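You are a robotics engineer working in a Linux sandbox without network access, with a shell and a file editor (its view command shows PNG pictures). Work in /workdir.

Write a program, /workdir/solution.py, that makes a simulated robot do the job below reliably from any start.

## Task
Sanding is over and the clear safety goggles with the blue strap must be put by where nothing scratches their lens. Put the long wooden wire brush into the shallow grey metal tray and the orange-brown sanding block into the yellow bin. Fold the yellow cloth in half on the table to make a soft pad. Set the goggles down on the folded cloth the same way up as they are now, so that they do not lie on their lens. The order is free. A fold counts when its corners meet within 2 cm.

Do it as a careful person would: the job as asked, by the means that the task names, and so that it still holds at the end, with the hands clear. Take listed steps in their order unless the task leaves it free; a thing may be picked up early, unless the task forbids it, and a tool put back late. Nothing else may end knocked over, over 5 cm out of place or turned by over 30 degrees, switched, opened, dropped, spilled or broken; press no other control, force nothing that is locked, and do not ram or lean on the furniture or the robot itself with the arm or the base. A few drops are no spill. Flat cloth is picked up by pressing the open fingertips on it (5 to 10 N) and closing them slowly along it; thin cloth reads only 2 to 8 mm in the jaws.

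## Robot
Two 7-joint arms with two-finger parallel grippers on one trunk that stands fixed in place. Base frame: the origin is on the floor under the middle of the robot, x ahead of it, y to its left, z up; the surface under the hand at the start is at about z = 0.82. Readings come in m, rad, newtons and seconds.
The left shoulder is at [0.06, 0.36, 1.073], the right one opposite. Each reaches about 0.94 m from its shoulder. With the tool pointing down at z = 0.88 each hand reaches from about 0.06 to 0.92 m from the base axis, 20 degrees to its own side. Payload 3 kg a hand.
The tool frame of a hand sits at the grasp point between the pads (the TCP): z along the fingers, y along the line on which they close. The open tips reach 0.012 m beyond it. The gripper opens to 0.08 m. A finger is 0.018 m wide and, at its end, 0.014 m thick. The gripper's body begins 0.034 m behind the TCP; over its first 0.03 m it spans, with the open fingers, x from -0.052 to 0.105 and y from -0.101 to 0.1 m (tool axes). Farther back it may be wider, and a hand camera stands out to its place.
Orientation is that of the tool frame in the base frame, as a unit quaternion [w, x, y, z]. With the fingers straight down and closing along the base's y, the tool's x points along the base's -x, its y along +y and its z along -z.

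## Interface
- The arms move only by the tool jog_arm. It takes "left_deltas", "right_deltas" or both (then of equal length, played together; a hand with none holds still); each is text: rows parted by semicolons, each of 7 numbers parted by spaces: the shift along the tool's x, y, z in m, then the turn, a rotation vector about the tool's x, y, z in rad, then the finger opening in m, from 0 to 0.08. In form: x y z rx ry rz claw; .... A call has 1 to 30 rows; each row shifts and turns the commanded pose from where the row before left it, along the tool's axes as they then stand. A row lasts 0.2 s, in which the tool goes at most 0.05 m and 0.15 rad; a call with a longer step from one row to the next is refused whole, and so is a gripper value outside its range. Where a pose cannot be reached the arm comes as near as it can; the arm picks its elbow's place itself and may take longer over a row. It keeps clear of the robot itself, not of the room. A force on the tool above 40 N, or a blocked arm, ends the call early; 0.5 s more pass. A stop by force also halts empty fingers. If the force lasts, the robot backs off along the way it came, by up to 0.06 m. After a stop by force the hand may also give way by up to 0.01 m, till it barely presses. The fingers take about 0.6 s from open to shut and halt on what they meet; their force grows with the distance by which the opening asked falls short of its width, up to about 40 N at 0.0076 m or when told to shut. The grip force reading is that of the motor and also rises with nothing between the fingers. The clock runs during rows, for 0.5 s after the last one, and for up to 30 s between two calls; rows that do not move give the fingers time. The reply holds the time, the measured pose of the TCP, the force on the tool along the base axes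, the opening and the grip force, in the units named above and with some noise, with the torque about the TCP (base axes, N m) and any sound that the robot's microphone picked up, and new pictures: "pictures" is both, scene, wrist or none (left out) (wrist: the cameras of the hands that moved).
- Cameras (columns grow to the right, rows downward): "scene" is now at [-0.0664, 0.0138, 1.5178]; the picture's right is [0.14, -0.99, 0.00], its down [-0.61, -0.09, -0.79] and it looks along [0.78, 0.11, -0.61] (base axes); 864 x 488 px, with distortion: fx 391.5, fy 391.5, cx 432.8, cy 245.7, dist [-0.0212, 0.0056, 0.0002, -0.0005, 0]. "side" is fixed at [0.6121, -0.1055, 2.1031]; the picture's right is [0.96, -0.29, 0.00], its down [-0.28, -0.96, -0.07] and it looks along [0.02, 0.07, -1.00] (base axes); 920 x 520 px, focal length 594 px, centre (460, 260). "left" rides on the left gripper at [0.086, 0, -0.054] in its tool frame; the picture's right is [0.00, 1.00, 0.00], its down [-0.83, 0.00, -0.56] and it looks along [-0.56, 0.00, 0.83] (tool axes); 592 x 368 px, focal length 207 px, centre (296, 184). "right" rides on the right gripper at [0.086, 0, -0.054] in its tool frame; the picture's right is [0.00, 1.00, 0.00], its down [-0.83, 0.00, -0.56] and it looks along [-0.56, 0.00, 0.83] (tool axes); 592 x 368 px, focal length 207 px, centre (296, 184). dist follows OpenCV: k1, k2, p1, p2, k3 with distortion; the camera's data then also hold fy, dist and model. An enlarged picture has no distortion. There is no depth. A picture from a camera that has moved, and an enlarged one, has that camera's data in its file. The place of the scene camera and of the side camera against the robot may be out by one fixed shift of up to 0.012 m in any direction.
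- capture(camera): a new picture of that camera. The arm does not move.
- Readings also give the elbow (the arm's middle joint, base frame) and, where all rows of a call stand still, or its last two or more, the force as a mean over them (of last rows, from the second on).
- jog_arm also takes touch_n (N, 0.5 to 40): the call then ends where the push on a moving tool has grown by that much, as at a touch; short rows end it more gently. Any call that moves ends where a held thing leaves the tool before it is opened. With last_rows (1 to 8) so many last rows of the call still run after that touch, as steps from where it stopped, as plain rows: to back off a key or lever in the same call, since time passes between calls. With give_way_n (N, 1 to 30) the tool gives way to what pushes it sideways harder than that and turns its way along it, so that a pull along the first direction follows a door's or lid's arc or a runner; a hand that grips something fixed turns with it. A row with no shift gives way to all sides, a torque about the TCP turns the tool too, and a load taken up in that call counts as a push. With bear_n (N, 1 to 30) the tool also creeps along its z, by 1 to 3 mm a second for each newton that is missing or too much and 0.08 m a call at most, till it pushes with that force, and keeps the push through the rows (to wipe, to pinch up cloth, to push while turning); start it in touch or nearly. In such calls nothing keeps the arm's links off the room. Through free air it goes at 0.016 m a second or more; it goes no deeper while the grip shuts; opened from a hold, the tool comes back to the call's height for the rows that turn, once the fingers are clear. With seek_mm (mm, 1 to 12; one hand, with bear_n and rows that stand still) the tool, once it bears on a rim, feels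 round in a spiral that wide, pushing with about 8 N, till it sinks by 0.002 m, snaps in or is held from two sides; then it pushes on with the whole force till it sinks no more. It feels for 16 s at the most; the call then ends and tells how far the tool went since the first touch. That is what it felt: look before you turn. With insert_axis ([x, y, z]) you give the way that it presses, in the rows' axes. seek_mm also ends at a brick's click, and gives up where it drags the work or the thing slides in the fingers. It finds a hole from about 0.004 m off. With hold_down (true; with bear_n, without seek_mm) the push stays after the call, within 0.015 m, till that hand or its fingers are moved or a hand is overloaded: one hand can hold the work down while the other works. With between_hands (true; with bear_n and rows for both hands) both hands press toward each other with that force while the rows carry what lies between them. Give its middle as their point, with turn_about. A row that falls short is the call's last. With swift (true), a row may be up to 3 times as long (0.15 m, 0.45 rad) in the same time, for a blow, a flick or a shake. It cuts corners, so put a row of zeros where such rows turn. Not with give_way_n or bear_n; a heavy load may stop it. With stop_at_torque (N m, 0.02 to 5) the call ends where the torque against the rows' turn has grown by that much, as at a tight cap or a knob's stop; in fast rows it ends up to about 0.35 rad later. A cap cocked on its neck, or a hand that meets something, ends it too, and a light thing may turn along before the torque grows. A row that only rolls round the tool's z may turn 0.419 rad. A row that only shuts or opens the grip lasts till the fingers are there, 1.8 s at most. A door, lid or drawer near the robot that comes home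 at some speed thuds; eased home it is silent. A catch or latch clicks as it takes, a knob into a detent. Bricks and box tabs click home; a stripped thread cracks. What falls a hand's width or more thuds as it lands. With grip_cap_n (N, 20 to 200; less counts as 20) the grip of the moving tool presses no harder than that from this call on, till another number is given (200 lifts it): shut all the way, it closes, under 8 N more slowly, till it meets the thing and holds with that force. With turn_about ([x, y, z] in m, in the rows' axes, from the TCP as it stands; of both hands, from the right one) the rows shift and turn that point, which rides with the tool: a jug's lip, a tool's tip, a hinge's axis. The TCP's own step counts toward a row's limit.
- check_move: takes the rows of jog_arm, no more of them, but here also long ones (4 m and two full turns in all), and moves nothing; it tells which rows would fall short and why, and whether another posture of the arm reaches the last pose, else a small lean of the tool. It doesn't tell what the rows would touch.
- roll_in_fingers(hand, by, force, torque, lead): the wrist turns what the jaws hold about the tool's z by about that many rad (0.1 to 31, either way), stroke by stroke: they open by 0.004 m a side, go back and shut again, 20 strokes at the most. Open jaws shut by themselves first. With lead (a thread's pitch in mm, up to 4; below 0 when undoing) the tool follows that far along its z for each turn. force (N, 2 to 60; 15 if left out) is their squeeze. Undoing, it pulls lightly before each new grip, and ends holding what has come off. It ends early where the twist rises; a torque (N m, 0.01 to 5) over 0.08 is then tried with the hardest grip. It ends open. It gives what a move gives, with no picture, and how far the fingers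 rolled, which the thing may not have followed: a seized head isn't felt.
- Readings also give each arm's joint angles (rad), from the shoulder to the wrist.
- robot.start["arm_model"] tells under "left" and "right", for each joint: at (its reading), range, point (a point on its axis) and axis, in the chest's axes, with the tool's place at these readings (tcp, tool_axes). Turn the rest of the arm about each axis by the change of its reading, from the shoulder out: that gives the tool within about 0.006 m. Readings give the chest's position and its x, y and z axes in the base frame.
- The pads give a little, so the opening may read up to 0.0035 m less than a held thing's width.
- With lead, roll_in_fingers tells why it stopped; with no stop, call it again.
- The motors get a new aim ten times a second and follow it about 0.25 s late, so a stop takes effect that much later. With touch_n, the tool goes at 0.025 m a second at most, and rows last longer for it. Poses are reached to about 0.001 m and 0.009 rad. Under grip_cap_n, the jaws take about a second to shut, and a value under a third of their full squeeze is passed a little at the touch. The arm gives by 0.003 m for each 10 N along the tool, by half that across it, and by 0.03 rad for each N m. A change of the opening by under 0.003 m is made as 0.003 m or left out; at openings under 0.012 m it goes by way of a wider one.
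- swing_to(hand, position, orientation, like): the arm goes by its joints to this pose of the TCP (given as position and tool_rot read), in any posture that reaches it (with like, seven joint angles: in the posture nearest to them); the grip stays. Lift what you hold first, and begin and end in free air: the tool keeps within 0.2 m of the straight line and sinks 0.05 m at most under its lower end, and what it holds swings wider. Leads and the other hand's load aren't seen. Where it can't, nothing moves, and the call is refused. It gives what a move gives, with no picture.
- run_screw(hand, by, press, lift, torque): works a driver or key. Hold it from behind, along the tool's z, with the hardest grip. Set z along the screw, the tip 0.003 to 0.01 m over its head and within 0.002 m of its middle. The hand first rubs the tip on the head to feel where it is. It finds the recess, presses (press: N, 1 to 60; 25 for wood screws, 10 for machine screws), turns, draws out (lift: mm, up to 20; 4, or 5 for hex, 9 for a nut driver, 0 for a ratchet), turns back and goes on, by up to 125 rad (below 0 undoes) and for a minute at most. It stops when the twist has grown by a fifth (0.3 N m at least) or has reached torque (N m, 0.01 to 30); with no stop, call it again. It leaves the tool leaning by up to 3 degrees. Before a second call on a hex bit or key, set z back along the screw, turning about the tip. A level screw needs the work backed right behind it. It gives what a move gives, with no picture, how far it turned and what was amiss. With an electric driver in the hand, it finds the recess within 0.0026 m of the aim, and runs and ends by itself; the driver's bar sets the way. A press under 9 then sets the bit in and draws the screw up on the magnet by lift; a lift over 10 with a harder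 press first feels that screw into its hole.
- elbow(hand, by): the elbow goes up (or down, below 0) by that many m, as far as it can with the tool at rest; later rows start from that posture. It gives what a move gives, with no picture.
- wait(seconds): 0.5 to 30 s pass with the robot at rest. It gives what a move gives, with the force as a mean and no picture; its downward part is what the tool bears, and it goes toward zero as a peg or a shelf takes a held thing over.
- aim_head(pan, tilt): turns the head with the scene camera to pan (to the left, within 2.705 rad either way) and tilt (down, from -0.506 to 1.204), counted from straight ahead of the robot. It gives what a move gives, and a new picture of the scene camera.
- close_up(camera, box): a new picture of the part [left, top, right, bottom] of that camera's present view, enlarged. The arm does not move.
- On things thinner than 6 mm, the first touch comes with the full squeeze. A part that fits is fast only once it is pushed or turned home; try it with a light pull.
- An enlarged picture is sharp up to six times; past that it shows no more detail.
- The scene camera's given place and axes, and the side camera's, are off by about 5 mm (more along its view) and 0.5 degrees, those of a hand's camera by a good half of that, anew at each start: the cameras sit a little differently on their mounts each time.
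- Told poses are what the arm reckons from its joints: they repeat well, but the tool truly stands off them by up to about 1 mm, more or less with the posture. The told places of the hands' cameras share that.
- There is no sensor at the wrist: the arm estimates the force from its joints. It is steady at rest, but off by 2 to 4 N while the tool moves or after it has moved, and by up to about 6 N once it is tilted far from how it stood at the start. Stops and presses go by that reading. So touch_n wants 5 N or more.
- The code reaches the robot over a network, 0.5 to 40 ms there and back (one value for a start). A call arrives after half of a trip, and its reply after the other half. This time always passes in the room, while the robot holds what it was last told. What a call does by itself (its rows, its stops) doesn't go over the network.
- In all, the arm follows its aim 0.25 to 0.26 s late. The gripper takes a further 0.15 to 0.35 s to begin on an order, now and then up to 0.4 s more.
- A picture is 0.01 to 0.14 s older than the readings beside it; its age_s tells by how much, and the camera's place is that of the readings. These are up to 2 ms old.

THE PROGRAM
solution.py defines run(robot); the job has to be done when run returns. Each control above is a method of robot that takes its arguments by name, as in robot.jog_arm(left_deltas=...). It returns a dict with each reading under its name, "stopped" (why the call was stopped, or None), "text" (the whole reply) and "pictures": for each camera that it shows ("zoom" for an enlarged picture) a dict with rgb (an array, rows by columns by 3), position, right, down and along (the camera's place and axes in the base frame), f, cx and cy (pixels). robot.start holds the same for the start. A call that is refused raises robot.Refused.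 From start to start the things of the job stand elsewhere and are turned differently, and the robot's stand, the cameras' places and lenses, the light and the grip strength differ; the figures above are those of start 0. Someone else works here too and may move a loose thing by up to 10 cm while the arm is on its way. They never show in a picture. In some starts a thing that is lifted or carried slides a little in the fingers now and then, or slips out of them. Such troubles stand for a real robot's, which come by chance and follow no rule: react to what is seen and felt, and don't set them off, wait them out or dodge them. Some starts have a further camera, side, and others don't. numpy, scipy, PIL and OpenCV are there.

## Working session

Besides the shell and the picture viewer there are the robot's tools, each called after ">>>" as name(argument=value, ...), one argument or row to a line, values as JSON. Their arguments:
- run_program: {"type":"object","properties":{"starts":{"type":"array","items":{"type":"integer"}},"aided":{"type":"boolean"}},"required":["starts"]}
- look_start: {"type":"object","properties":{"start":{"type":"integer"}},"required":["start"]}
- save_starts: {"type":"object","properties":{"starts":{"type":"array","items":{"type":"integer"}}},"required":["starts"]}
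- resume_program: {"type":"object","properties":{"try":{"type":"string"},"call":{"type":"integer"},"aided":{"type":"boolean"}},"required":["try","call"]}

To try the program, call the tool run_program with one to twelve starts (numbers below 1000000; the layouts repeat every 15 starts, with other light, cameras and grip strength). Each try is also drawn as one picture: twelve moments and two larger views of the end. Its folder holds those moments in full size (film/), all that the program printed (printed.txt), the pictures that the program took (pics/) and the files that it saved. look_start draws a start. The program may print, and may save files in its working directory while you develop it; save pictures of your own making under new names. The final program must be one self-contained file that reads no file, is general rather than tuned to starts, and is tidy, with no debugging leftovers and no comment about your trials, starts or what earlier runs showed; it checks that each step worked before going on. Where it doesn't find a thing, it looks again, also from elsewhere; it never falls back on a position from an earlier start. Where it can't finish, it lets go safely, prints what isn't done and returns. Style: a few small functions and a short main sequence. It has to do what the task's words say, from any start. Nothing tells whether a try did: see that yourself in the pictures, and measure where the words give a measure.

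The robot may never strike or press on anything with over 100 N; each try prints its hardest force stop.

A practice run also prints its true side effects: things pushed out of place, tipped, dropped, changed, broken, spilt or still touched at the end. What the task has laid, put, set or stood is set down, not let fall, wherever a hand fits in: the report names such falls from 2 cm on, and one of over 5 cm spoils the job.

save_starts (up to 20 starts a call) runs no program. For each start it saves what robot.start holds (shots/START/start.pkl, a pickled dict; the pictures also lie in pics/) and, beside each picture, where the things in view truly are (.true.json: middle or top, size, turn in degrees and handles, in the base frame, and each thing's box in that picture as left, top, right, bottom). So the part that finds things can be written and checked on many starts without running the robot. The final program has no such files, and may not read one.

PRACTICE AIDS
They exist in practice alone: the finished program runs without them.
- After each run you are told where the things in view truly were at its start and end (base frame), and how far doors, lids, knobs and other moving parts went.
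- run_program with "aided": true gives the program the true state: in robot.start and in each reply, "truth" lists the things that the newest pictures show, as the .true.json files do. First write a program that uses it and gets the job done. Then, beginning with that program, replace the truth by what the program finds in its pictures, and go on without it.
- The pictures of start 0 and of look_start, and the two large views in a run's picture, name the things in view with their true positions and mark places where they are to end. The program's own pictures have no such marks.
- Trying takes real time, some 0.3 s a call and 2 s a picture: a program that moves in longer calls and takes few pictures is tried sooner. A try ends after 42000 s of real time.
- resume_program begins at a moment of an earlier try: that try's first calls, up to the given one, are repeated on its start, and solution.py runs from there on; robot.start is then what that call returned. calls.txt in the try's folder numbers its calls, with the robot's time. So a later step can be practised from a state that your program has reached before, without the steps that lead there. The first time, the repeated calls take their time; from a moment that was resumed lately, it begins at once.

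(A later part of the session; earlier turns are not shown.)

```bash
cd /workdir && ls -la . dev && cat dev/build.sh && cat dev/p1_shapes.py dev/p2_see.py
```

```text
.:
total 36
drwxr-xr-x  7 agent agent 4096 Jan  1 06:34 .
drwxr-xr-x 22 root  root  4096 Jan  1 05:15 ..
drwxr-xr-x  3 agent agent 4096 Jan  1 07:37 dev
drwxr-xr-x  2 agent agent 4096 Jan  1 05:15 pics
drwxr-xr-x 40 agent agent 4096 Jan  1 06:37 runs
drwxr-xr-x 57 agent agent 4096 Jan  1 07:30 shots
-rw-r--r--  1 agent agent 1956 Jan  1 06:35 solution.py
drwxr-xr-x  3 agent agent 4096 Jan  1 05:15 start0

dev:
total 4884
drwxr-xr-x 3 agent agent    4096 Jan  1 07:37 .
drwxr-xr-x 7 agent agent    4096 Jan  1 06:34 ..
drwxr-xr-x 2 agent agent    4096 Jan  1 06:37 __pycache__
-rw-r--r-- 1 agent agent      97 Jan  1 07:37 build.sh
-rw-r--r-- 1 agent agent    4484 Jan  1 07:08 lib.py
-rw-r--r-- 1 agent agent  682627 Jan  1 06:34 m.jpg
-rw-r--r-- 1 agent agent  486949 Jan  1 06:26 m2.jpg
-rw-r--r-- 1 agent agent   37541 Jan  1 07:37 main.py
-rw-r--r-- 1 agent agent     591 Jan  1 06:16 mont.py
-rw-r--r-- 1 agent agent    3522 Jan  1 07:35 p1_shapes.py
-rw-r--r-- 1 agent agent    6525 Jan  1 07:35 p2_see.py
-rw-r--r-- 1 agent agent    5613 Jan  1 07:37 p3_move.py
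-rw-r--r-- 1 agent agent    5494 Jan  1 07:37 p4_plan.py
-rw-r--r-- 1 agent agent    6185 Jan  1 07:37 p5_bench.py
-rw-r--r-- 1 agent agent    6638 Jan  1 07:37 p6_job.py
-rw-r--r-- 1 agent agent    2968 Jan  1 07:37 p7_cloth.py
-rw-r--r-- 1 agent agent     596 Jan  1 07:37 p8_main.py
-rw-r--r-- 1 agent agent 1006770 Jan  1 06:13 sc0.jpg
-rw-r--r-- 1 agent agent  845486 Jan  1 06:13 sc1.jpg
-rw-r--r-- 1 agent agent  988576 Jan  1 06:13 sd0.jpg
-rw-r--r-- 1 agent agent  840562 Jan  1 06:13 sd1.jpg
-rw-r--r-- 1 agent agent     731 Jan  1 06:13 summ.py
-rw-r--r-- 1 agent agent    1122 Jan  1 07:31 t_fit.py
-rw-r--r-- 1 agent agent    1607 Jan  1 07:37 t_plan.py
-rw-r--r-- 1 agent agent    1072 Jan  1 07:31 t_see.py
cd /workdir/dev && cat p1_*.py p2_*.py p3_*.py p4_*.py p5_*.py p6_*.py p7_*.py p8_*.py > main.py
"""Brush into the tray, block into the bin, cloth folded in half, goggles onto the cloth.

Things are found by fitting their outlines to the hand cameras' pictures. Grips and set-downs
are chosen against a height map of the bench, and each step is checked with a new look.
A thing's place is (x, y, yaw); a hand's pose is (x, y, z, yaw, roll, pitch).
"""
import itertools
from collections import namedtuple

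import cv2
import numpy as np
from scipy.spatial.transform import Rotation

HANDS = ("left", "right")
SIDE = {"left": 1, "right": -1}
TABLE = 0.82
OPEN = 0.08


class Trouble(Exception):
    """A step did not go as planned."""


# ---------------------------------------------------------------- shapes

def combos(*values):
    return np.array(list(itertools.product(*values)), float)


def slab(x, y, bottom, top):
    return combos((-x, x), (-y, y), (bottom, top))


def walls(outline, bottom=None):
    """Upright panels that hang from a line of points, down to the bench or by a given depth."""
    top = np.array(outline, float)
    foot = top * [1, 1, 0] if bottom is None else top - [0, 0, bottom]
    return [np.r_[top[i:i + 2], foot[i:i + 2]] for i in range(len(top) - 1)]


def mirrored(half):
    return [(-x, y, z) for x, y, z in half[::-1]] + list(half)


BLOCK = [np.r_[slab(0.054, 0.032, 0.004, 0.027), slab(0.047, 0.025, 0.027, 0.035)]]
BRUSH = [slab(0.115, 0.014, 0.022, 0.038)]
TRAY_RIM = mirrored([(0, 0.0835, 0.035), (0.1285, 0.0835, 0.035), (0.1285, -0.0835, 0.035), (0, -0.0835, 0.035)])
BIN = walls(mirrored([(0, 0.11, 0.1), (0.075, 0.11, 0.1), (0.075, -0.055, 0.1), (0.075, -0.073, 0.083),
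                      (0.075, -0.092, 0.067), (0.075, -0.11, 0.05), (0, -0.11, 0.05)]))
STRAP = walls(mirrored([(0.016, 0.078, 0.026), (0.044, 0.069, 0.029), (0.066, 0.052, 0.034),
                        (0.079, 0.026, 0.042), (0.079, -0.008, 0.05)]), 0.02)
FRAME = [np.array(mirrored([(0.035, -0.032, 0.077), (0.035, -0.078, 0.077)]))] + [
    combos((side * 0.035, side * 0.08), (-0.07, -0.005), (0, 0.074)) for side in (-1, 1)]
CLOTH = [slab(0.13, 0.13, 0, 0.002)]
PAD = [slab(0.0625, 0.13, 0, 0.006)]

# The parts that show the colour, their extra thickness, the parts that are in the hand's way,
# the turn after which the thing looks the same, and the overlap that counts as having seen it.
Shape = namedtuple("Shape", "colour coloured thickness solid period least_fit")
SHAPES = {
    "brush": Shape("wood", BRUSH, 0, BRUSH, np.pi, 0.42),
    "block": Shape("orange", BLOCK, 0, BLOCK, np.pi, 0.5),
    "goggles": Shape("blue", STRAP, 0.0021, STRAP + FRAME, 2 * np.pi, 0.45),
    "tray": Shape("bright line", walls(TRAY_RIM, 0.001), 0.003, walls(TRAY_RIM), np.pi, 0.3),
    "bin": Shape("deep yellow", [np.vstack(BIN)], 0, BIN, 2 * np.pi, 0.7),
    "cloth": Shape("yellow", CLOTH, 0, CLOTH, np.pi / 2, 0.7),
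    "pad": Shape("yellow", PAD, 0, PAD, np.pi, 0.7),
}


def turned(points, yaw):
    c, s = np.cos(yaw), np.sin(yaw)
    return np.asarray(points) @ np.array([[c, s, 0], [-s, c, 0], [0, 0, 1]])


def placed(points, place):
    return turned(points, place[2]) + [place[0], place[1], TABLE]


def wrapped(angle, period=2 * np.pi):
    return (angle + period / 2) % period - period / 2


def fill(image, points, value=1):
    hull = cv2.convexHull(np.round(np.clip(points, -3000, 3000) * 8).astype(np.int32))
    cv2.fillConvexPoly(image, hull, value, shift=3)


def grown(image, cells):
    return cv2.dilate(image, cv2.getStructuringElement(cv2.MORPH_ELLIPSE, (2 * cells + 1,) * 2))


# ---------------------------------------------------------------- seeing

COLOURS = {  # ranges of hue (degrees from yellow toward red), chroma and lightness, against the bench's grey
    "wood": ((19, 55), (0.12, 0.38), (0.45, 9)),
    "orange": ((25, 55), (0.33, 0.95), (0.25, 9)),
    "yellow": ((-10, 23), (0.42, 1.1), (-0.3, 9)),
    "deep yellow": ((-10, 30), (0.65, 9), (-9, 9)),
    "blue": ((175, 245), (0.17, 9), (-9, 9)),
}


def tints(rgb):
    red, green, blue = np.log(cv2.GaussianBlur(rgb.astype(np.float32), (0, 0), 0.6) + 8).transpose(2, 0, 1)
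    return np.dstack([red - green, green - blue, red])


def grey_of(picture):
    """The camera's colour cast and exposure, from its darker neutral pixels."""
    pixels = tints(picture["rgb"])
    neutral = (np.hypot(pixels[..., 0], pixels[..., 1]) < 0.45) & (picture["rgb"].max(2) < 245)
    return np.percentile(pixels[neutral], 30, axis=0).astype(np.float32)


def between(values, limits, softness):
    return np.clip(np.minimum(values - limits[0], limits[1] - values) / softness + 0.5, 0, 1)


class View:
    """One undistorted picture, with the parts blanked that the hand and its load hide."""

    def __init__(self, picture, grey, hiding=()):
        self.eye = np.array(picture["position"], float)
        lens = [[picture["f"], 0, picture["cx"]], [0, picture["f"], picture["cy"]], [0, 0, 1]]
        self.camera = np.array(lens) @ np.array([picture["right"], picture["down"], picture["along"]])
        red, yellow, self.light = (tints(picture["rgb"]) - grey).transpose(2, 0, 1).copy()
        self.hue, self.chroma = (np.degrees(np.arctan2(red, yellow)) + 90) % 360 - 90, np.hypot(red, yellow)
        hidden = np.zeros(red.shape, np.uint8)
        for part in hiding:
            rays = (part - self.eye) @ self.camera.T
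            fill(hidden, rays[:, :2] / np.maximum(rays[:, 2:], 0.005))
        self.clear = 1 - grown(hidden, 6).astype(np.float32)

    def likeness(self, colour):
        if colour == "bright line":
            ridge = cv2.morphologyEx(self.light, cv2.MORPH_TOPHAT, np.ones((7, 7)))
            return between(ridge, (0.25, 9), 0.4) * between(self.chroma, (-1, 0.2), 0.1) * self.clear
        hue, chroma, light = COLOURS[colour]
        return (between(self.hue, hue, 8) * between(self.chroma, chroma, chroma[0] / 2)
                * between(self.light, light, 0.4) * self.clear)

    def from_above(self, image, corner, size, z, cell=0.001):
        """The image laid onto the level z, with columns along x and rows along y."""
        plane = np.c_[[cell, 0, 0], [0, cell, 0], np.r_[corner, z] - self.eye]
        return cv2.warpPerspective(image.astype(np.float32), self.camera @ plane, size,
                                   flags=cv2.WARP_INVERSE_MAP | cv2.INTER_LINEAR)

    def outline(self, parts, place, corner, size, z, cell, thickness=0.0):
        """How from_above shows these parts if they stand at this place."""
        image = np.zeros(size[::-1], np.uint8)
        for part in parts:
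            rays = placed(part, place) - self.eye
            fill(image, (self.eye[:2] + rays[:, :2] * (z - self.eye[2]) / np.minimum(rays[:, 2:], -0.01) - corner) / cell)
        return grown(image, round(thickness / cell))


def half_span(view, shape, near, z):
    """How far the outline can reach from the thing's middle, as seen from above."""
    rays = np.vstack([placed(np.vstack(shape.coloured), (*near, yaw)) for yaw in np.arange(0, 6.3, 0.4)]) - view.eye
    return min(np.abs(view.eye[:2] + rays[:, :2] * (z - view.eye[2]) / rays[:, 2:] - near).max() + 0.025, 0.35)


def search(view, shape, likeness, near, radius, z, cell=0.004):
    """For each turn, the overlap and place within radius of near where the outline fits best."""
    half, shift = int(half_span(view, shape, near, z) / cell), int(radius / cell)
    side = 2 * (half + shift) + 1
    colour, clear = (cv2.resize(view.from_above(image, near - (half + shift + 0.375) * cell, (4 * side,) * 2, z, cell / 4),
                                (side, side), interpolation=cv2.INTER_AREA) for image in (likeness, view.clear))
    found = []
    for yaw in np.arange(0, shape.period, np.radians(5)):
        inside = np.float32(view.outline(shape.coloured, (*near, yaw), near - half * cell, (2 * half + 1,) * 2, z, cell, shape.thickness))
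        union = cv2.matchTemplate(np.dstack([0.3 + 0.7 * clear, colour]), np.dstack([inside, grown(inside, 3) - inside]), cv2.TM_CCORR)
        _, overlap, _, at = cv2.minMaxLoc(cv2.matchTemplate(colour, inside, cv2.TM_CCORR) / (union + 1))
        found.append((overlap, *(near + (np.array(at) - shift) * cell), yaw))
    return np.array(sorted(found, reverse=True))[:, 1:]


def refine(view, shape, likeness, place, z, cell=0.001):
    """Nudges a place until the outline covers the most colour. Gives the overlap (0 to 1) and the place."""
    half = int((half_span(view, shape, place[:2], z) + 0.02) / cell)
    corner, size = place[:2] - half * cell, (2 * half + 1,) * 2
    colour, clear = (view.from_above(image, corner, size, z, cell) for image in (likeness, view.clear))
    gain = colour - 0.3 * clear

    def outline(at):
        return view.outline(shape.coloured, at, corner, size, z, cell, shape.thickness)

    def covered(at):
        inside = outline(at)
        return cv2.mean(gain, inside)[0] * cv2.countNonZero(inside)

    best = covered(place)
    for step in (0.004, 0.002, 0.001, 0.0005):
        for _ in range(12):
            tries = place + step * np.r_[np.eye(3), -np.eye(3)] * [1, 1, 12]
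            scores = [covered(at) for at in tries]
            if max(scores) <= best:
                break
            best, place = max(scores), tries[np.argmax(scores)]
    inside = outline(place)
    around = cv2.dilate(inside, np.ones((25, 25))) - inside
    return np.sum(colour * inside) / (np.sum((0.15 + 0.85 * clear) * inside + colour * around) + 1), place


def locate(view, name, near, radius):
    """The overlap and place of the best fit, with the best one that is turned otherwise tried too."""
    shape = SHAPES[name]
    likeness, z = view.likeness(shape.colour), TABLE + np.vstack(shape.coloured)[:, 2].mean()
    near = search(view, shape, likeness, np.array(near[:2], float), radius, z)[0, :2]
    places = search(view, shape, likeness, near, 0.05, z)
    rivals = places[abs(wrapped(places[:, 2] - places[0, 2], shape.period)) > shape.period / 4]
    return max((refine(view, shape, likeness, place, z) for place in (places[0], rivals[0])), key=lambda fit: fit[0])
```

```bash
cd /workdir && cat dev/p3_move.py dev/p4_plan.py
```

```text
# ---------------------------------------------------------------- moving

DOWN = np.diag([-1.0, 1.0, -1.0])
HOVER = np.array([0, 0, 0.13, 0, 0, 0])


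def prism(section, half_width):
    return np.array([(x, y, z) for x, z in section for y in (-half_width, half_width)])


BODY = combos((-0.021, 0.021), (-0.101, 0.101), (-0.11, -0.034))
FITTINGS = [combos((-0.052, -0.031), (-0.016, 0.016), (-0.08, -0.043)),
            prism([(0.075, -0.061), (0.094, -0.049), (0.091, -0.085), (0.11, -0.072)], 0.014),
            prism([(0.028, -0.087), (0.08, -0.067), (0.028, -0.097), (0.08, -0.077)], 0.006)]


def fingers(opening):
    section = [(0, 0.012), (0.014, 0.012), (0, -0.034), (0.028, -0.034)]
    return [np.array([(x, side * (opening / 2 + y), z) for y, z in section for x in (-0.009, 0.009)]) for side in (-1, 1)]


def edge_points(boxes, spacing=0.009):
    return np.unique(np.vstack([np.linspace(box[i], box[i | bit], int(np.linalg.norm(box[i] - box[i | bit]) / spacing) + 2)
                                for box in boxes for i in range(8) for bit in (1, 2, 4) if not i & bit]).round(4), axis=0)


def axes_of(poses):
    """Tool axes. At yaw 0 the camera is on the robot's side; pitch raises the camera."""
    return Rotation.from_euler("ZXY", poses[..., 3:]).as_matrix() @ DOWN


def shoulder(hand):
    return np.array([0.06, 0.36 * SIDE[hand], 1.073])


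def twist(hand, poses):
    """How far the last joint is from the middle of its range."""
    out = poses[..., :2] - shoulder(hand)[:2]
    return wrapped(poses[..., 3] - np.arctan2(out[..., 1], out[..., 0]) + SIDE[hand] * np.pi / 4)


def unwound(hand, pose):
    out = pose[:2] - shoulder(hand)[:2]
    return np.r_[pose[:3], np.arctan2(out[1], out[0]) - SIDE[hand] * np.pi / 4 + twist(hand, pose), pose[4:]]


def stretch(hand, poses):
    """Distance from the shoulder to the wrist, which a straight arm makes 0.719."""
    fingers_way = axes_of(poses)[..., 2]
    flange = poses[..., :3] - 0.207 * fingers_way - shoulder(hand)
    along = np.sum(flange * fingers_way, -1)
    return np.hypot(along, np.sqrt(np.sum(flange ** 2, -1) - along ** 2) - 0.088)


def drawn_in(hand, pose):
    out = pose[:2] - shoulder(hand)[:2]
    return np.r_[shoulder(hand)[:2] + out * min(1, 0.68 / np.linalg.norm(out)), pose[2:]]


class Arms:
    def __init__(self, robot):
        self.robot, self.state = robot, robot.start
        self.claw = dict.fromkeys(HANDS, OPEN)

    def pose(self, hand):
        w, x, y, z = self.state[hand + "_tool_rot"]
        turn = Rotation.from_quat([x, y, z, w]) * Rotation.from_matrix(DOWN)
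        return unwound(hand, np.r_[self.state[hand + "_position"], turn.as_euler("ZXY")])

    def width(self, hand):
        return self.state[hand + "_grip_width"]

    def jog(self, rows, **options):
        """Plays each hand's rows. Gives the reason if they were stopped."""
        for first in range(0, len(next(iter(rows.values()))), 30):
            texts = {hand + "_deltas": "; ".join(" ".join(f"{value:.5f}" for value in row) for row in rows[hand][first:first + 30])
                     for hand in rows}
            self.state = self.robot.jog_arm(**texts, **options)
            if self.state["stopped"]:
                return self.state["stopped"]

    def move(self, paths, step=0.04, **options):
        """Takes each hand through its poses in straight lines. Gives the reason if that was stopped."""
        ways = {hand: np.array([self.pose(hand)] + [unwound(hand, pose) for pose in path]) for hand, path in paths.items()}
        legs = np.abs([np.diff(way, axis=0) for way in ways.values()])
        counts = np.ceil(np.maximum(np.linalg.norm(legs[..., :3], axis=-1) / step, legs[..., 3:].sum(-1) / 0.14).max(0))
        rows = {}
        for hand, way in ways.items():
            poses = np.vstack([way[:1]] + [np.linspace(a, b, int(n) + 1)[1:] for a, b, n in zip(way, way[1:], counts)] + [way[-1:]])
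            axes = Rotation.from_matrix(axes_of(poses))
            back = axes[:-1].inv()
            rows[hand] = np.c_[back.apply(np.diff(poses[:, :3], axis=0)), (back * axes[1:]).as_rotvec(), [self.claw[hand]] * len(back)]
        return self.jog(rows, **options)

    def go(self, paths, step=0.04):
        """A move through free air, which has to arrive."""
        for _ in range(2):
            stopped = self.move(paths, step)
            if stopped:
                raise Trouble(stopped)
            if all(close(self.pose(hand), path[-1], 0.005, 0.06) for hand, path in paths.items()):
                return
            paths = {hand: path[-1:] for hand, path in paths.items()}
        raise Trouble("an arm did not get to its pose")

    def travel(self, goals):
        """Goes to poses above the bench: up first, and turning only away from the back wall."""
        paths = {}
        for hand, goal in goals.items():
            start = self.pose(hand)
            start[2] = max(start[2], min(goal[2], TABLE + 0.16))
            paths[hand] = [start, start, goal, goal] if close(start, goal, 0.15, 0.5) else [
                start, drawn_in(hand, start), drawn_in(hand, goal), goal]
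        paths = {hand: path for hand, path in paths.items() if not close(self.pose(hand), path[-1], 0.003, 0.02)}
        if paths:
            self.go(paths)

    def grip(self, openings, **options):
        self.claw.update(openings)
        self.jog({hand: [[0] * 6 + [opening]] * 2 for hand, opening in openings.items()}, **options)


def close(pose, other, distance, angle):
    return np.linalg.norm(pose[:3] - other[:3]) < distance and np.abs(wrapped(pose[3:] - other[3:])).max() < angle


# ---------------------------------------------------------------- choosing grips and spots

MAP_CORNER, MAP_SIZE, MAP_CELL = np.array([0.2, -1.0]), (550, 900), 0.002
CLEARANCES = ((0.014, 0), (0.008, 1), (0.004, 3))  # room left round the hand, and the cost of having no more

# Where a thing is gripped (across, height), the top of the gripped faces, how far along it the grip may lie,
# the jaws' opening, the widths that it may read, the squeeze, and how far the hand may pitch and roll.
Handle = namedtuple("Handle", "across height top along opening widths squeeze pitches rolls")
HANDLES = {
    "brush": Handle(0, 0.025, 0.038, np.linspace(-0.08, 0.08, 7), 0.06, (0.01, 0.043), 200, (-15, 0, 12, 24, 36, 48), (8, 16, 24)),
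    "block": Handle(0, 0.023, 0.031, np.linspace(-0.036, 0.036, 7), OPEN, (0.028, 0.073), 200, (-12, 0, 10, 20, 30, 40, 50), (5, 10, 15, 20)),
    "goggles": Handle(-0.057, 0.066, 0.076, (0,), 0.07, (0.015, 0.055), 20, (0, 15, 30), (8,)),
}

# Where a thing goes: into or onto what, that one's inner half size and floor height, the thing's feet,
# and the spots there to choose from.
Goal = namedtuple("Goal", "name half_size floor feet spots")
GOALS = {
    "brush": Goal("tray", (0.127, 0.082), 0.004, slab(0.115, 0.014, 0, 0),
                  combos((0,), (-0.03, 0, 0.03), np.radians((-24, -12, 0, 12, 24, 156, 168, 180, 192, 204)))),
    "block": Goal("bin", (0.072, 0.107), 0.004, slab(0.056, 0.034, 0, 0),
                  np.r_[combos((-0.005, 0, 0.005), np.arange(-0.06, 0.01, 0.012), (0, np.pi)),
                        combos((0,), (-0.03, 0.03), (np.pi / 2, -np.pi / 2))]),
    "goggles": Goal("pad", (0.0625, 0.13), 0.004, np.array([(-0.04, -0.045, 0), (0.04, -0.045, 0), (0, 0.075, 0)]),
                    combos((0,), (0,), (0, np.pi))),
}

Grip = namedtuple("Grip", "hand flip along pitch")
Plan = namedtuple("Plan", "cost grip pose spot")


def map_cells(points):
    cells = np.clip(((points[..., :2] - MAP_CORNER) / MAP_CELL + 0.5).astype(int), 0, np.array(MAP_SIZE) - 1)
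    return cells[..., 1], cells[..., 0]


def height_map(things):
    heights = np.zeros(MAP_SIZE[::-1], np.float32)
    parts = [placed(part, place) for name, place in things.items() for part in SHAPES[name].solid]
    for part in sorted(parts, key=lambda part: part[:, 2].max()):
        fill(heights, (part[:, :2] - MAP_CORNER) / MAP_CELL, part[:, 2].max())
    return heights


def margin(name, place, goal_place):
    """How far inside its goal's edges a thing's feet are."""
    feet = turned(placed(GOALS[name].feet, place) - [*goal_place[:2], 0], -goal_place[2])
    return np.min(GOALS[name].half_size - np.abs(feet[:, :2]))


def goal_spots(name, goal_place):
    """Rows of (x, y, yaw, floor height, cost)."""
    goal = GOALS[name]
    places = [np.r_[placed([*spot[:2], 0], goal_place)[:2], goal_place[2] + spot[2]] for spot in goal.spots]
    margins = np.array([margin(name, place, goal_place) for place in places])
    return np.c_[places, [goal.floor] * len(places), np.maximum(0.018 - margins, 0) / 0.005][margins > 0.007]


def hand_poses(name, grip, spots):
    """The hand's poses, at each roll, for a thing at these spots, with what each costs by itself."""
    handle = HANDLES[name]
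    rolls = np.radians(np.r_[0, handle.rolls, np.negative(handle.rolls)])
    spots, roll = np.repeat(spots, len(rolls), 0), np.tile(rolls, len(spots))
    x, y, yaw, floor, cost = spots.T
    poses = np.c_[x + grip.along * np.cos(yaw) - handle.across * np.sin(yaw), y + grip.along * np.sin(yaw) + handle.across * np.cos(yaw),
                  TABLE + floor + handle.height, yaw + grip.flip, roll, np.full(len(x), grip.pitch)]
    reach = np.maximum(stretch(grip.hand, poses), stretch(grip.hand, poses + HOVER))
    cost = cost + (roll / 0.22) ** 2 + np.maximum(reach - 0.69, 0) / 0.015 + np.maximum(abs(twist(grip.hand, poses)) - 2, 0)
    usable = (reach < 0.714) & (abs(twist(grip.hand, poses)) < 2.55)
    return poses[usable], cost[usable], spots[usable]


def rises(poses, points, maps):
    """How far each pose has to be raised to clear each of the height maps."""
    points = poses[:, None, :3] + points @ axes_of(poses).transpose(0, 2, 1)
    cells = map_cells(points)
    return np.maximum([(heights[cells] - points[..., 2]).max(1, initial=0) for heights in maps], 0)


def best_pose(name, grip, spots, maps, points, failed, taking):
    """The cheapest way for this grip to take a thing from a spot, or to set it down at one of several."""
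    handle = HANDLES[name]
    poses, cost, spots = hand_poses(name, grip, spots)
    if not len(poses):
        return Plan(np.inf, grip, None, None)
    for pose in failed:
        cost = cost + 4 * (np.abs(wrapped(poses - pose)[:, [0, 1, 3, 4, 5]] * [15, 15, 1, 1, 1]).max(1) < 0.15)
    rise = rises(poses, points, maps)
    higher_tip = handle.height - 0.012 + handle.widths[1] / 2 * np.abs(np.sin(poses[:, 4]))
    most_rise = handle.top - 0.003 - higher_tip if taking else 0.042
    cost = np.where(rise <= most_rise, cost + np.array(CLEARANCES)[:, 1:] + rise / 0.004, np.inf)
    level, best = np.unravel_index(np.argmin(cost), cost.shape)
    return Plan(cost[level, best], grip, poses[best] + [0, 0, rise[level, best], 0, 0, 0], spots[best])


def grips_of(name):
    handle = HANDLES[name]
    return [Grip(*grip) for grip in itertools.product(HANDS, (0, np.pi), handle.along, np.radians(handle.pitches))]


def awkwardness(grip):
    return (grip.along / 0.06) ** 2 + (grip.pitch / 0.6) ** 2
```

```bash
cd /workdir && cat dev/p5_bench.py dev/p6_job.py dev/p7_cloth.py dev/p8_main.py; cat dev/t_plan.py dev/t_see.py
```

```text
# ---------------------------------------------------------------- the bench

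SURVEY = ({"left": (0.46, 0.24, 1.23), "right": (0.46, -0.27, 1.23)},
          {"left": (0.58, 0.33, 1.2), "right": (0.6, -0.16, 1.2)},
          {"left": (0.52, 0.08, 1.2), "right": (0.56, -0.46, 1.2)})
ASIDE = {"left": np.array([0.4, 0.58, 1.15, 0, 0, 0]), "right": np.array([0.4, -0.72, 1.15, 0, 0, 0])}


class Bench:
    """What is known of the things on the bench, and the looks that keep it up to date."""

    def __init__(self, robot):
        self.robot, self.arms = robot, Arms(robot)
        self.grey = {hand: grey_of(robot.start["pictures"][hand]) for hand in HANDS}
        self.wanted = ["cloth", "bin", "tray", "block", "brush", "goggles"]
        self.places, self.held, self.failed = {}, {}, []
        self.far_edge, self.fixtures = None, None

    def view(self, hand):
        pose = self.arms.pose(hand)
        parts = [BODY] + fingers(self.arms.width(hand)) + (self.held[hand].parts if hand in self.held else [])
        picture = self.robot.capture(camera=hand)["pictures"][hand]
        return View(picture, self.grey[hand], [pose[:3] + part @ axes_of(pose).T for part in parts])

    def loose(self):
        return [name for name in self.wanted if name not in [load.name for load in self.held.values()]]

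    def survey(self, needed):
        """Looks over the whole bench, from other places too while something that is needed stays unseen."""
        for stations in SURVEY:
            self.arms.travel({hand: np.r_[stations[hand], 0, 0, self.held[hand].grip.pitch if hand in self.held else 0] for hand in HANDS})
            views = [self.view(hand) for hand in HANDS]
            for name in self.loose():
                fit, place = max((locate(view, name, (0.68, y), 0.3) for view, y in zip(views, (0.25, -0.25))), key=lambda fit: fit[0])
                if fit > SHAPES[name].least_fit:
                    self.places[name] = place
                    needed = [other for other in needed if other != name]
            if not needed:
                break
        if self.fixtures is None and self.places:
            self.map_fixtures(views)
        if needed:
            raise Trouble("cannot see the " + " or the ".join(needed))

    def map_fixtures(self, views):
        """Maps the other coloured things, and the bench's back wall and front lip by the cabinet's foot."""
        coloured = np.zeros(MAP_SIZE[::-1], np.uint8)
        for view in views:
            colour = np.max([view.likeness(colour) for colour in ("yellow", "deep yellow", "blue")], 0)
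            known = sum(view.outline(SHAPES[name].solid, place, MAP_CORNER, MAP_SIZE, TABLE, MAP_CELL, 0.02) for name, place in self.places.items())
            coloured |= (view.from_above(colour, MAP_CORNER, MAP_SIZE, TABLE, MAP_CELL) > 0.5) & (known == 0)
        coloured = cv2.morphologyEx(coloured, cv2.MORPH_OPEN, np.ones((9, 9)))
        x = MAP_CORNER[0] + MAP_CELL * np.arange(MAP_SIZE[0])
        cabinet = coloured[coloured[:, x > 1.06].mean(1) > 0.5]
        last_bare = [x[(row == 0) & (x < 1.07)].max() for row in cabinet]
        self.far_edge = np.percentile(last_bare, 30) if last_bare else max(place[0] for place in self.places.values()) + 0.05
        self.fixtures = np.float32(TABLE + 0.042 * coloured * (x < self.far_edge - 0.02))
        self.fixtures[:, x < self.far_edge - 0.597] = TABLE + 0.066
        self.fixtures[:, x > self.far_edge + 0.072] = 2

    def look(self, hand, name, radius=0.13):
        """Finds a thing near its last place with a hand's camera, and brings its neighbours up to date."""
        view, seen = self.view(hand), False
        for other in self.loose():
            if other in self.places and (other == name or np.linalg.norm(self.places[other][:2] - view.eye[:2]) < 0.25):
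                fit, place = locate(view, other, self.places[other], radius if other == name else 0.11)
                if fit > SHAPES[other].least_fit + (0 if other == name else 0.15):
                    self.places[other], seen = place, seen or other == name
        return seen

    def maps(self, name=None):
        """Heights that the hand has to stay above, one map for each clearance."""
        things = {other: self.places[other] for other in self.loose() if other in self.places and other not in ("cloth", "pad")}
        own = grown(height_map({name: things.pop(name)}), 2) + 0.002 if name in things else 0
        others = np.maximum(height_map(things), self.fixtures)
        return [np.maximum(own, np.maximum(grown(others + (others > TABLE + 0.01) * np.float32(room / 2), round(room / MAP_CELL)), TABLE + 0.003))
                for room, _ in CLEARANCES]

    def free_spots(self, name, towards):
        """Bare places on the bench to put a thing by for a new grip, cheapest near the given point."""
        others = {other: place for other, place in self.places.items() if other != name}
        taken = np.float32(self.fixtures > TABLE + 0.01)
        for other, place in others.items():
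            fill(taken, (placed(np.vstack(SHAPES[other].solid), place)[:, :2] - MAP_CORNER) / MAP_CELL)
        room = cv2.distanceTransform(np.uint8(taken == 0), cv2.DIST_L2, 5) * MAP_CELL
        sideways = [place[1] for place in self.places.values()]
        spots = combos(np.arange(self.far_edge - 0.55, self.far_edge - 0.05, 0.02), np.arange(min(sideways), max(sideways), 0.02),
                       np.radians(np.arange(0, 360, 30)))
        rim = edge_points([combos(*np.c_[np.vstack(SHAPES[name].solid).min(0), np.vstack(SHAPES[name].solid).max(0)])], 0.02)
        rim = rim[:, 0] + 1j * rim[:, 1]
        rims = (spots[:, 0] + 1j * spots[:, 1])[:, None] + np.exp(1j * spots[:, 2:]) * rim
        free = room[map_cells(np.dstack([rims.real, rims.imag]))].min(1)
        cost = (np.maximum(np.linalg.norm(spots[:, :2] - towards[:2], axis=1) - 0.74, 0) / 0.025 + np.maximum(0.035 - free, 0) / 0.01
                + np.linalg.norm(spots[:, :2] - self.places[name][:2], axis=1) / 0.1)
        spots = np.c_[spots, np.zeros(len(spots)), cost][(free > 0.012) & (rims.real.max(1) < self.far_edge - 0.01)]
        return spots[np.argsort(spots[:, 4])[:80]]


# ---------------------------------------------------------------- taking and putting

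Load = namedtuple("Load", "name grip height parts direct")


def planner(bench, name):
    """Gives a function that finds a grip's best pose at some spots, on the bench as it now is."""
    maps, points = bench.maps(name), edge_points([BODY] + FITTINGS + fingers(HANDLES[name].opening))
    return lambda grip, spots, taking=False: best_pose(name, grip, spots, maps, points, bench.failed, taking)


def plan_taking(bench, name):
    """The best grip for the whole way, or for putting the thing by where a better grip can be had."""
    best = planner(bench, name)
    here, there = np.r_[bench.places[name], 0, 0][None], goal_spots(name, bench.places[GOALS[name].name])
    takes = [best(grip, here, True) for grip in grips_of(name)]
    takes = [take._replace(cost=take.cost + awkwardness(take.grip) - 0.7 * close(take.pose + HOVER, bench.arms.pose(take.grip.hand), 0.03, 0.2))
             for take in takes if np.isfinite(take.cost)]
    if not takes:
        raise Trouble(f"no grip reaches the {name}")
    direct = min((take._replace(cost=take.cost + best(take.grip, there).cost) for take in takes), key=lambda plan: plan.cost)
    if direct.cost > 7:
        last = min((best(grip, there) for grip in grips_of(name)), key=lambda plan: plan.cost + awkwardness(plan.grip))
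        if not np.isfinite(last.cost):
            raise Trouble(f"no pose reaches the {GOALS[name].name}")
        spots = bench.free_spots(name, shoulder(last.grip.hand))
        relay = min((take._replace(cost=take.cost + best(take.grip, spots).cost, spot=shoulder(last.grip.hand))
                     for take in sorted(takes, key=lambda plan: plan.cost)[:25]), key=lambda plan: plan.cost)
        if relay.cost + last.cost + awkwardness(last.grip) + 3 < direct.cost:
            return relay
    if not np.isfinite(direct.cost):
        raise Trouble(f"no way to bring the {name} nearer")
    return direct._replace(spot=None)


def plan_putting(bench, hand, towards):
    load = bench.held[hand]
    spots = goal_spots(load.name, bench.places[GOALS[load.name].name]) if towards is None else bench.free_spots(load.name, towards)
    spots[:, 3] += load.height
    plan = planner(bench, load.name)(load.grip, spots)
    if not np.isfinite(plan.cost):
        raise Trouble(f"no pose to set the {load.name} down")
    return plan


def hover_over(bench, make_plan, watched):
    """Hovers over the planned pose and looks again, until what it sees no longer changes the plan."""
    plan = make_plan()
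    for _ in range(6):
        hand = plan.grip.hand
        bench.arms.travel({other: ASIDE[other] for other in HANDS if other != hand})
        bench.arms.travel({hand: plan.pose + HOVER})
        if watched and not bench.look(hand, watched):
            bench.failed.append(plan.pose)
            bench.survey([watched])
        plan = make_plan()
        if close(bench.arms.pose(plan.grip.hand), plan.pose + HOVER, 0.025, 0.18):
            bench.arms.go({hand: [plan.pose + HOVER]})
            return plan
    raise Trouble("the plan keeps changing")


def take(bench, name):
    """Picks a thing up. Gives the hand, and the point to bring it towards if it needs a second grip."""
    arms, handle = bench.arms, HANDLES[name]
    plan = hover_over(bench, lambda: plan_taking(bench, name), name)
    hand = plan.grip.hand
    arms.grip({hand: handle.opening})
    if arms.move({hand: [plan.pose]}, 0.005, touch_n=8) and arms.pose(hand)[2] > plan.pose[2] + 0.004:
        bench.failed.append(plan.pose)
        raise Trouble(f"the hand met something on its way down to the {name}")
    arms.grip({hand: 0}, grip_cap_n=handle.squeeze)
    if not handle.widths[0] < arms.width(hand) < handle.widths[1]:
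        raise Trouble(f"the jaws missed the {name}")
    level = plan.pose * [1, 1, 1, 1, 0, 1]
    parts = [(placed(part, bench.places[name]) - level[:3]) @ axes_of(level) for part in SHAPES[name].solid]
    bench.held[hand] = Load(name, plan.grip, plan.pose[2] - TABLE - handle.height, parts, plan.spot is None)
    arms.go({hand: [plan.pose + HOVER]}, 0.025)
    return hand, plan.spot


def put(bench, hand, towards):
    """Sets the held thing down in its goal, or on a free spot towards a point, and lets go."""
    arms, name = bench.arms, bench.held[hand].name
    for _ in range(3):
        plan = hover_over(bench, lambda: plan_putting(bench, hand, towards), GOALS[name].name if towards is None else None)
        if arms.width(hand) < HANDLES[name].widths[0]:
            raise Trouble(f"the {name} slipped out")
        (arms.move({hand: [plan.pose + HOVER * 0.15]}, 0.005, touch_n=8)
         or arms.move({hand: [plan.pose - HOVER * 0.02]}, 0.002, touch_n=5))
        if arms.pose(hand)[2] < plan.pose[2] + 0.018:
            arms.grip({hand: HANDLES[name].opening})
            bench.places[name] = plan.spot[:3]
            del bench.held[hand]
            return arms.go({hand: [plan.pose + HOVER]}, 0.025)
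        bench.failed.append(plan.pose)
    raise Trouble(f"something is in the way under the {name}")


def let_go(bench):
    """Sets down whatever is still held, on a free spot if one is in reach, and lifts the open hands."""
    arms = bench.arms
    for hand in HANDS:
        if hand in bench.held and arms.width(hand) > 0.008:
            try:
                put(bench, hand, shoulder(hand))
            except Trouble:
                arms.move({hand: [np.r_[arms.pose(hand)[:2], TABLE + 0.02, arms.pose(hand)[3:]]]}, 0.004, touch_n=6)
        bench.held.pop(hand, None)
        if arms.claw[hand] < 0.03:
            arms.grip({hand: 0.06})
        if arms.pose(hand)[2] < TABLE + 0.14:
            arms.move({hand: [arms.pose(hand) + HOVER]}, 0.025)


def in_goal(bench, name):
    return margin(name, bench.places[name], bench.places[GOALS[name].name]) > -0.004


def put_away(bench, name):
    """Brings a thing to its goal, in as many grips as it takes, until it is seen there."""
    reason, sure = f"the {name} is not seen in its place", name in bench.places and GOALS[name].name in bench.places
    for _ in range(7):
        try:
            if not sure:
                bench.survey([name, GOALS[name].name])
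            if in_goal(bench, name):
                return
            hand, towards = take(bench, name)
            put(bench, hand, towards)
            sure = bench.look(hand, name, 0.06)
        except Trouble as trouble:
            print(f"{name}: {trouble}")
            reason, sure = trouble, False
            let_go(bench)
    if not (sure and in_goal(bench, name)):
        raise Trouble(reason)


# ---------------------------------------------------------------- folding

# The way of the pinched middle line as (forward, up): lifted till both halves hang, then laid down as it is drawn away.
LIFT = ((0, 0.145), (-0.11, 0.145))
LAY_DOWN = ((-0.09, 0.125), (-0.03, 0.104), (0.03, 0.064), (0.075, 0.03), (0.09, 0.024))
PINCH = 0.06


def cloth_corners(view, place, side):
    """The far and the near corner on one side of the cloth."""
    corner, size = place[:2] - 0.22, (440, 440)
    yellow = cv2.morphologyEx(np.uint8(view.from_above(view.likeness("yellow"), corner, size, TABLE + 0.001) > 0.4), cv2.MORPH_OPEN, np.ones((3, 3)))
    yellow &= view.outline(CLOTH, place, corner, size, TABLE, 0.001, 0.025)
    points = corner + 0.001 * np.argwhere(yellow)[:, ::-1]
    ways = turned([(1, side, 0), (-1, side, 0)], wrapped(place[2], np.pi / 2))[:, :2]
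    return points[np.argmax(points @ ways.T, axis=0)]


def pinch_poses(middles):
    """Poses for pinching a little inside the middles of the two side edges, with the cameras outward."""
    across = (middles["left"] - middles["right"]) / np.linalg.norm(middles["left"] - middles["right"])
    yaw = np.arctan2(across[1], across[0]) - np.pi / 2
    poses = {hand: np.r_[middles[hand] - SIDE[hand] * 0.025 * across, TABLE + 0.001, yaw - SIDE[hand] * np.pi / 2, 0, 0] for hand in HANDS}
    return poses, np.array([across[1], -across[0]])


def shifted(poses, forward, way):
    return {hand: [pose + np.r_[forward * ahead, up, 0, 0, 0] for ahead, up in way] for hand, pose in poses.items()}


def hover_over_cloth(bench):
    for _ in range(4):
        place = bench.places["cloth"]
        rough = {hand: placed([0, 0.13 * SIDE[hand], 0], [*place[:2], wrapped(place[2], np.pi / 2)])[:2] for hand in HANDS}
        bench.arms.travel({hand: pose + HOVER * 1.2 for hand, pose in pinch_poses(rough)[0].items()})
        middles = {hand: cloth_corners(bench.view(hand), place, SIDE[hand]).mean(0) for hand in HANDS}
        return pinch_poses(middles)


def pinch(arms, poses, forward):
    arms.grip(dict.fromkeys(HANDS, PINCH))
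    arms.go(shifted(poses, forward, [(0, 0.15), (0, 0.08)]))
    arms.move(shifted(poses, forward, [(0, 0.016)]), 0.005, touch_n=8)
    arms.jog(dict.fromkeys(HANDS, [[0] * 6 + [PINCH]] * 5), bear_n=8)
    closing = [[0, 0, 0, 0, 0, 0.003 * (-1) ** row, PINCH * (1 - row / 10)] for row in range(1, 11)] + [[0] * 7]
    arms.jog(dict.fromkeys(HANDS, closing), bear_n=8, grip_cap_n=200)
    arms.claw = dict.fromkeys(HANDS, 0)


def fold(bench):
    arms = bench.arms
    poses, forward = hover_over_cloth(bench)
    pinch(arms, poses, forward)
    arms.go(shifted(poses, forward, LIFT), 0.015)
    arms.jog(dict.fromkeys(HANDS, [[0] * 7] * 2))
    arms.go(shifted(poses, forward, LAY_DOWN), 0.012)
    arms.grip(dict.fromkeys(HANDS, 0.05))
    arms.go(shifted(poses, forward, [(0.09, 0.16)]), 0.03)
    bench.wanted[0] = "pad"
    del bench.places["cloth"]
    bench.survey(["pad"])


def run(robot):
    bench = Bench(robot)
    steps = [("finding the things", lambda: bench.survey(bench.wanted)),
             ("block into the bin", lambda: put_away(bench, "block")),
             ("brush into the tray", lambda: put_away(bench, "brush")),
             ("folding the cloth", lambda: fold(bench)),
             ("goggles onto the cloth", lambda: put_away(bench, "goggles"))]
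    for label, step in steps:
        try:
            step()
        except Trouble as trouble:
            print(f"Not done: {label} ({trouble})")
            let_go(bench)
    bench.arms.travel(ASIDE)
import sys,time; sys.path.insert(0,'/workdir/dev')
from t_see import things,true_place,NAMES
from main import *
import pickle
def mk(s):
    class R: start=pickle.load(open(f'/workdir/shots/{s}/start.pkl','rb'))
    b=Bench(R); T=things(s)
    b.places={n:true_place(T[k]) for n,k in NAMES.items()}
    views=[View(R.start['pictures'][h],b.grey[h],[b.arms.pose(h)[:3]+p@axes_of(b.arms.pose(h)).T for p in [BODY]+fingers(.08)]) for h in HANDS]
    b.map_fixtures(views); b.true_far=T['body repair table top']['top'][0]+0.308
    return b
def f(p): return f"{p.cost:4.1f} {p.grip.hand[0]} s{p.grip.along*1000:3.0f} ypr {np.degrees(wrapped(p.pose[[3,5,4]])).round()} z{(p.pose[2]-TABLE)*1000:3.0f} r{stretch(p.grip.hand,p.pose):.3f}"
def sim(b,name):
    out=[]
    for k in range(3):
        t0=time.time()
        try:
            p=plan_taking(b,name); h=p.grip.hand; dt=time.time()-t0
            b.held[h]=Load(name,p.grip,p.pose[2]-TABLE-HANDLES[name].height,[],True)
            q=plan_putting(b,h,p.spot)
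        except Trouble as e: out.append(str(e)); b.held={}; break
        out.append(f'take {f(p)} -> {"goal" if p.spot is None else "RELAY "+str(q.spot[:2].round(2))} {f(q)} ({dt:.1f}s)'); b.held={}; b.places[name]=q.spot[:3]
        if p.spot is None: break
    return out
if __name__=='__main__':
  for s in eval(sys.argv[1]):
    b=mk(s); print('==',s,'far err',round(b.far_edge-b.true_far,3))
    for name in ('block','brush','goggles'):
        if name=='goggles': c=b.places.pop('cloth'); b.places['pad']=c+[0.05,0,0]; b.wanted[0]='pad'
        for o in sim(b,name): print('  ',name[:5],o)
import sys,json,glob,time; sys.path.insert(0,'/workdir/dev')
import lib
exec(open('/workdir/dev/p1_shapes.py').read()+open('/workdir/dev/p2_see.py').read())
NAMES={'brush':'wire brush','block':'sanding block','goggles':'safety goggles','tray':'plug tray','bin':'parts bin','cloth':'polishing cloth'}
def things(s):
    T={}
    for f in glob.glob(f'/workdir/shots/{s%15}/pics/*.true.json'):
        for t in json.load(open(f))['things']: T[t['name']]=t
    return T
def true_place(t):
    return np.array([*t['centre'][:2],np.radians(t.get('yaw',-1))])
if __name__=='__main__':
  rows=[]
  for s,cam in ((12,'left'),(12,'right'),(2,'left'),(6,'left'),(11,'right'),(3,'right')):
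    p=lib.load(f'/workdir/shots/{s}/pics/000_{cam}'); v=View(p,grey_of(p)); print(grey_of(p))
    L={c:v.likeness(c) for c in list(COLOURS)+['bright line']}
    a=np.dstack([L['blue'],L['wood'],L['orange']]); b=np.dstack([L['bright line'],L['yellow'],L['deep yellow']])
    rows.append(np.hstack([p['rgb'][...,::-1],a*255,b*255]).astype('u1')[:300])
  cv2.imwrite('/tmp/m.jpg',np.vstack(rows))
```

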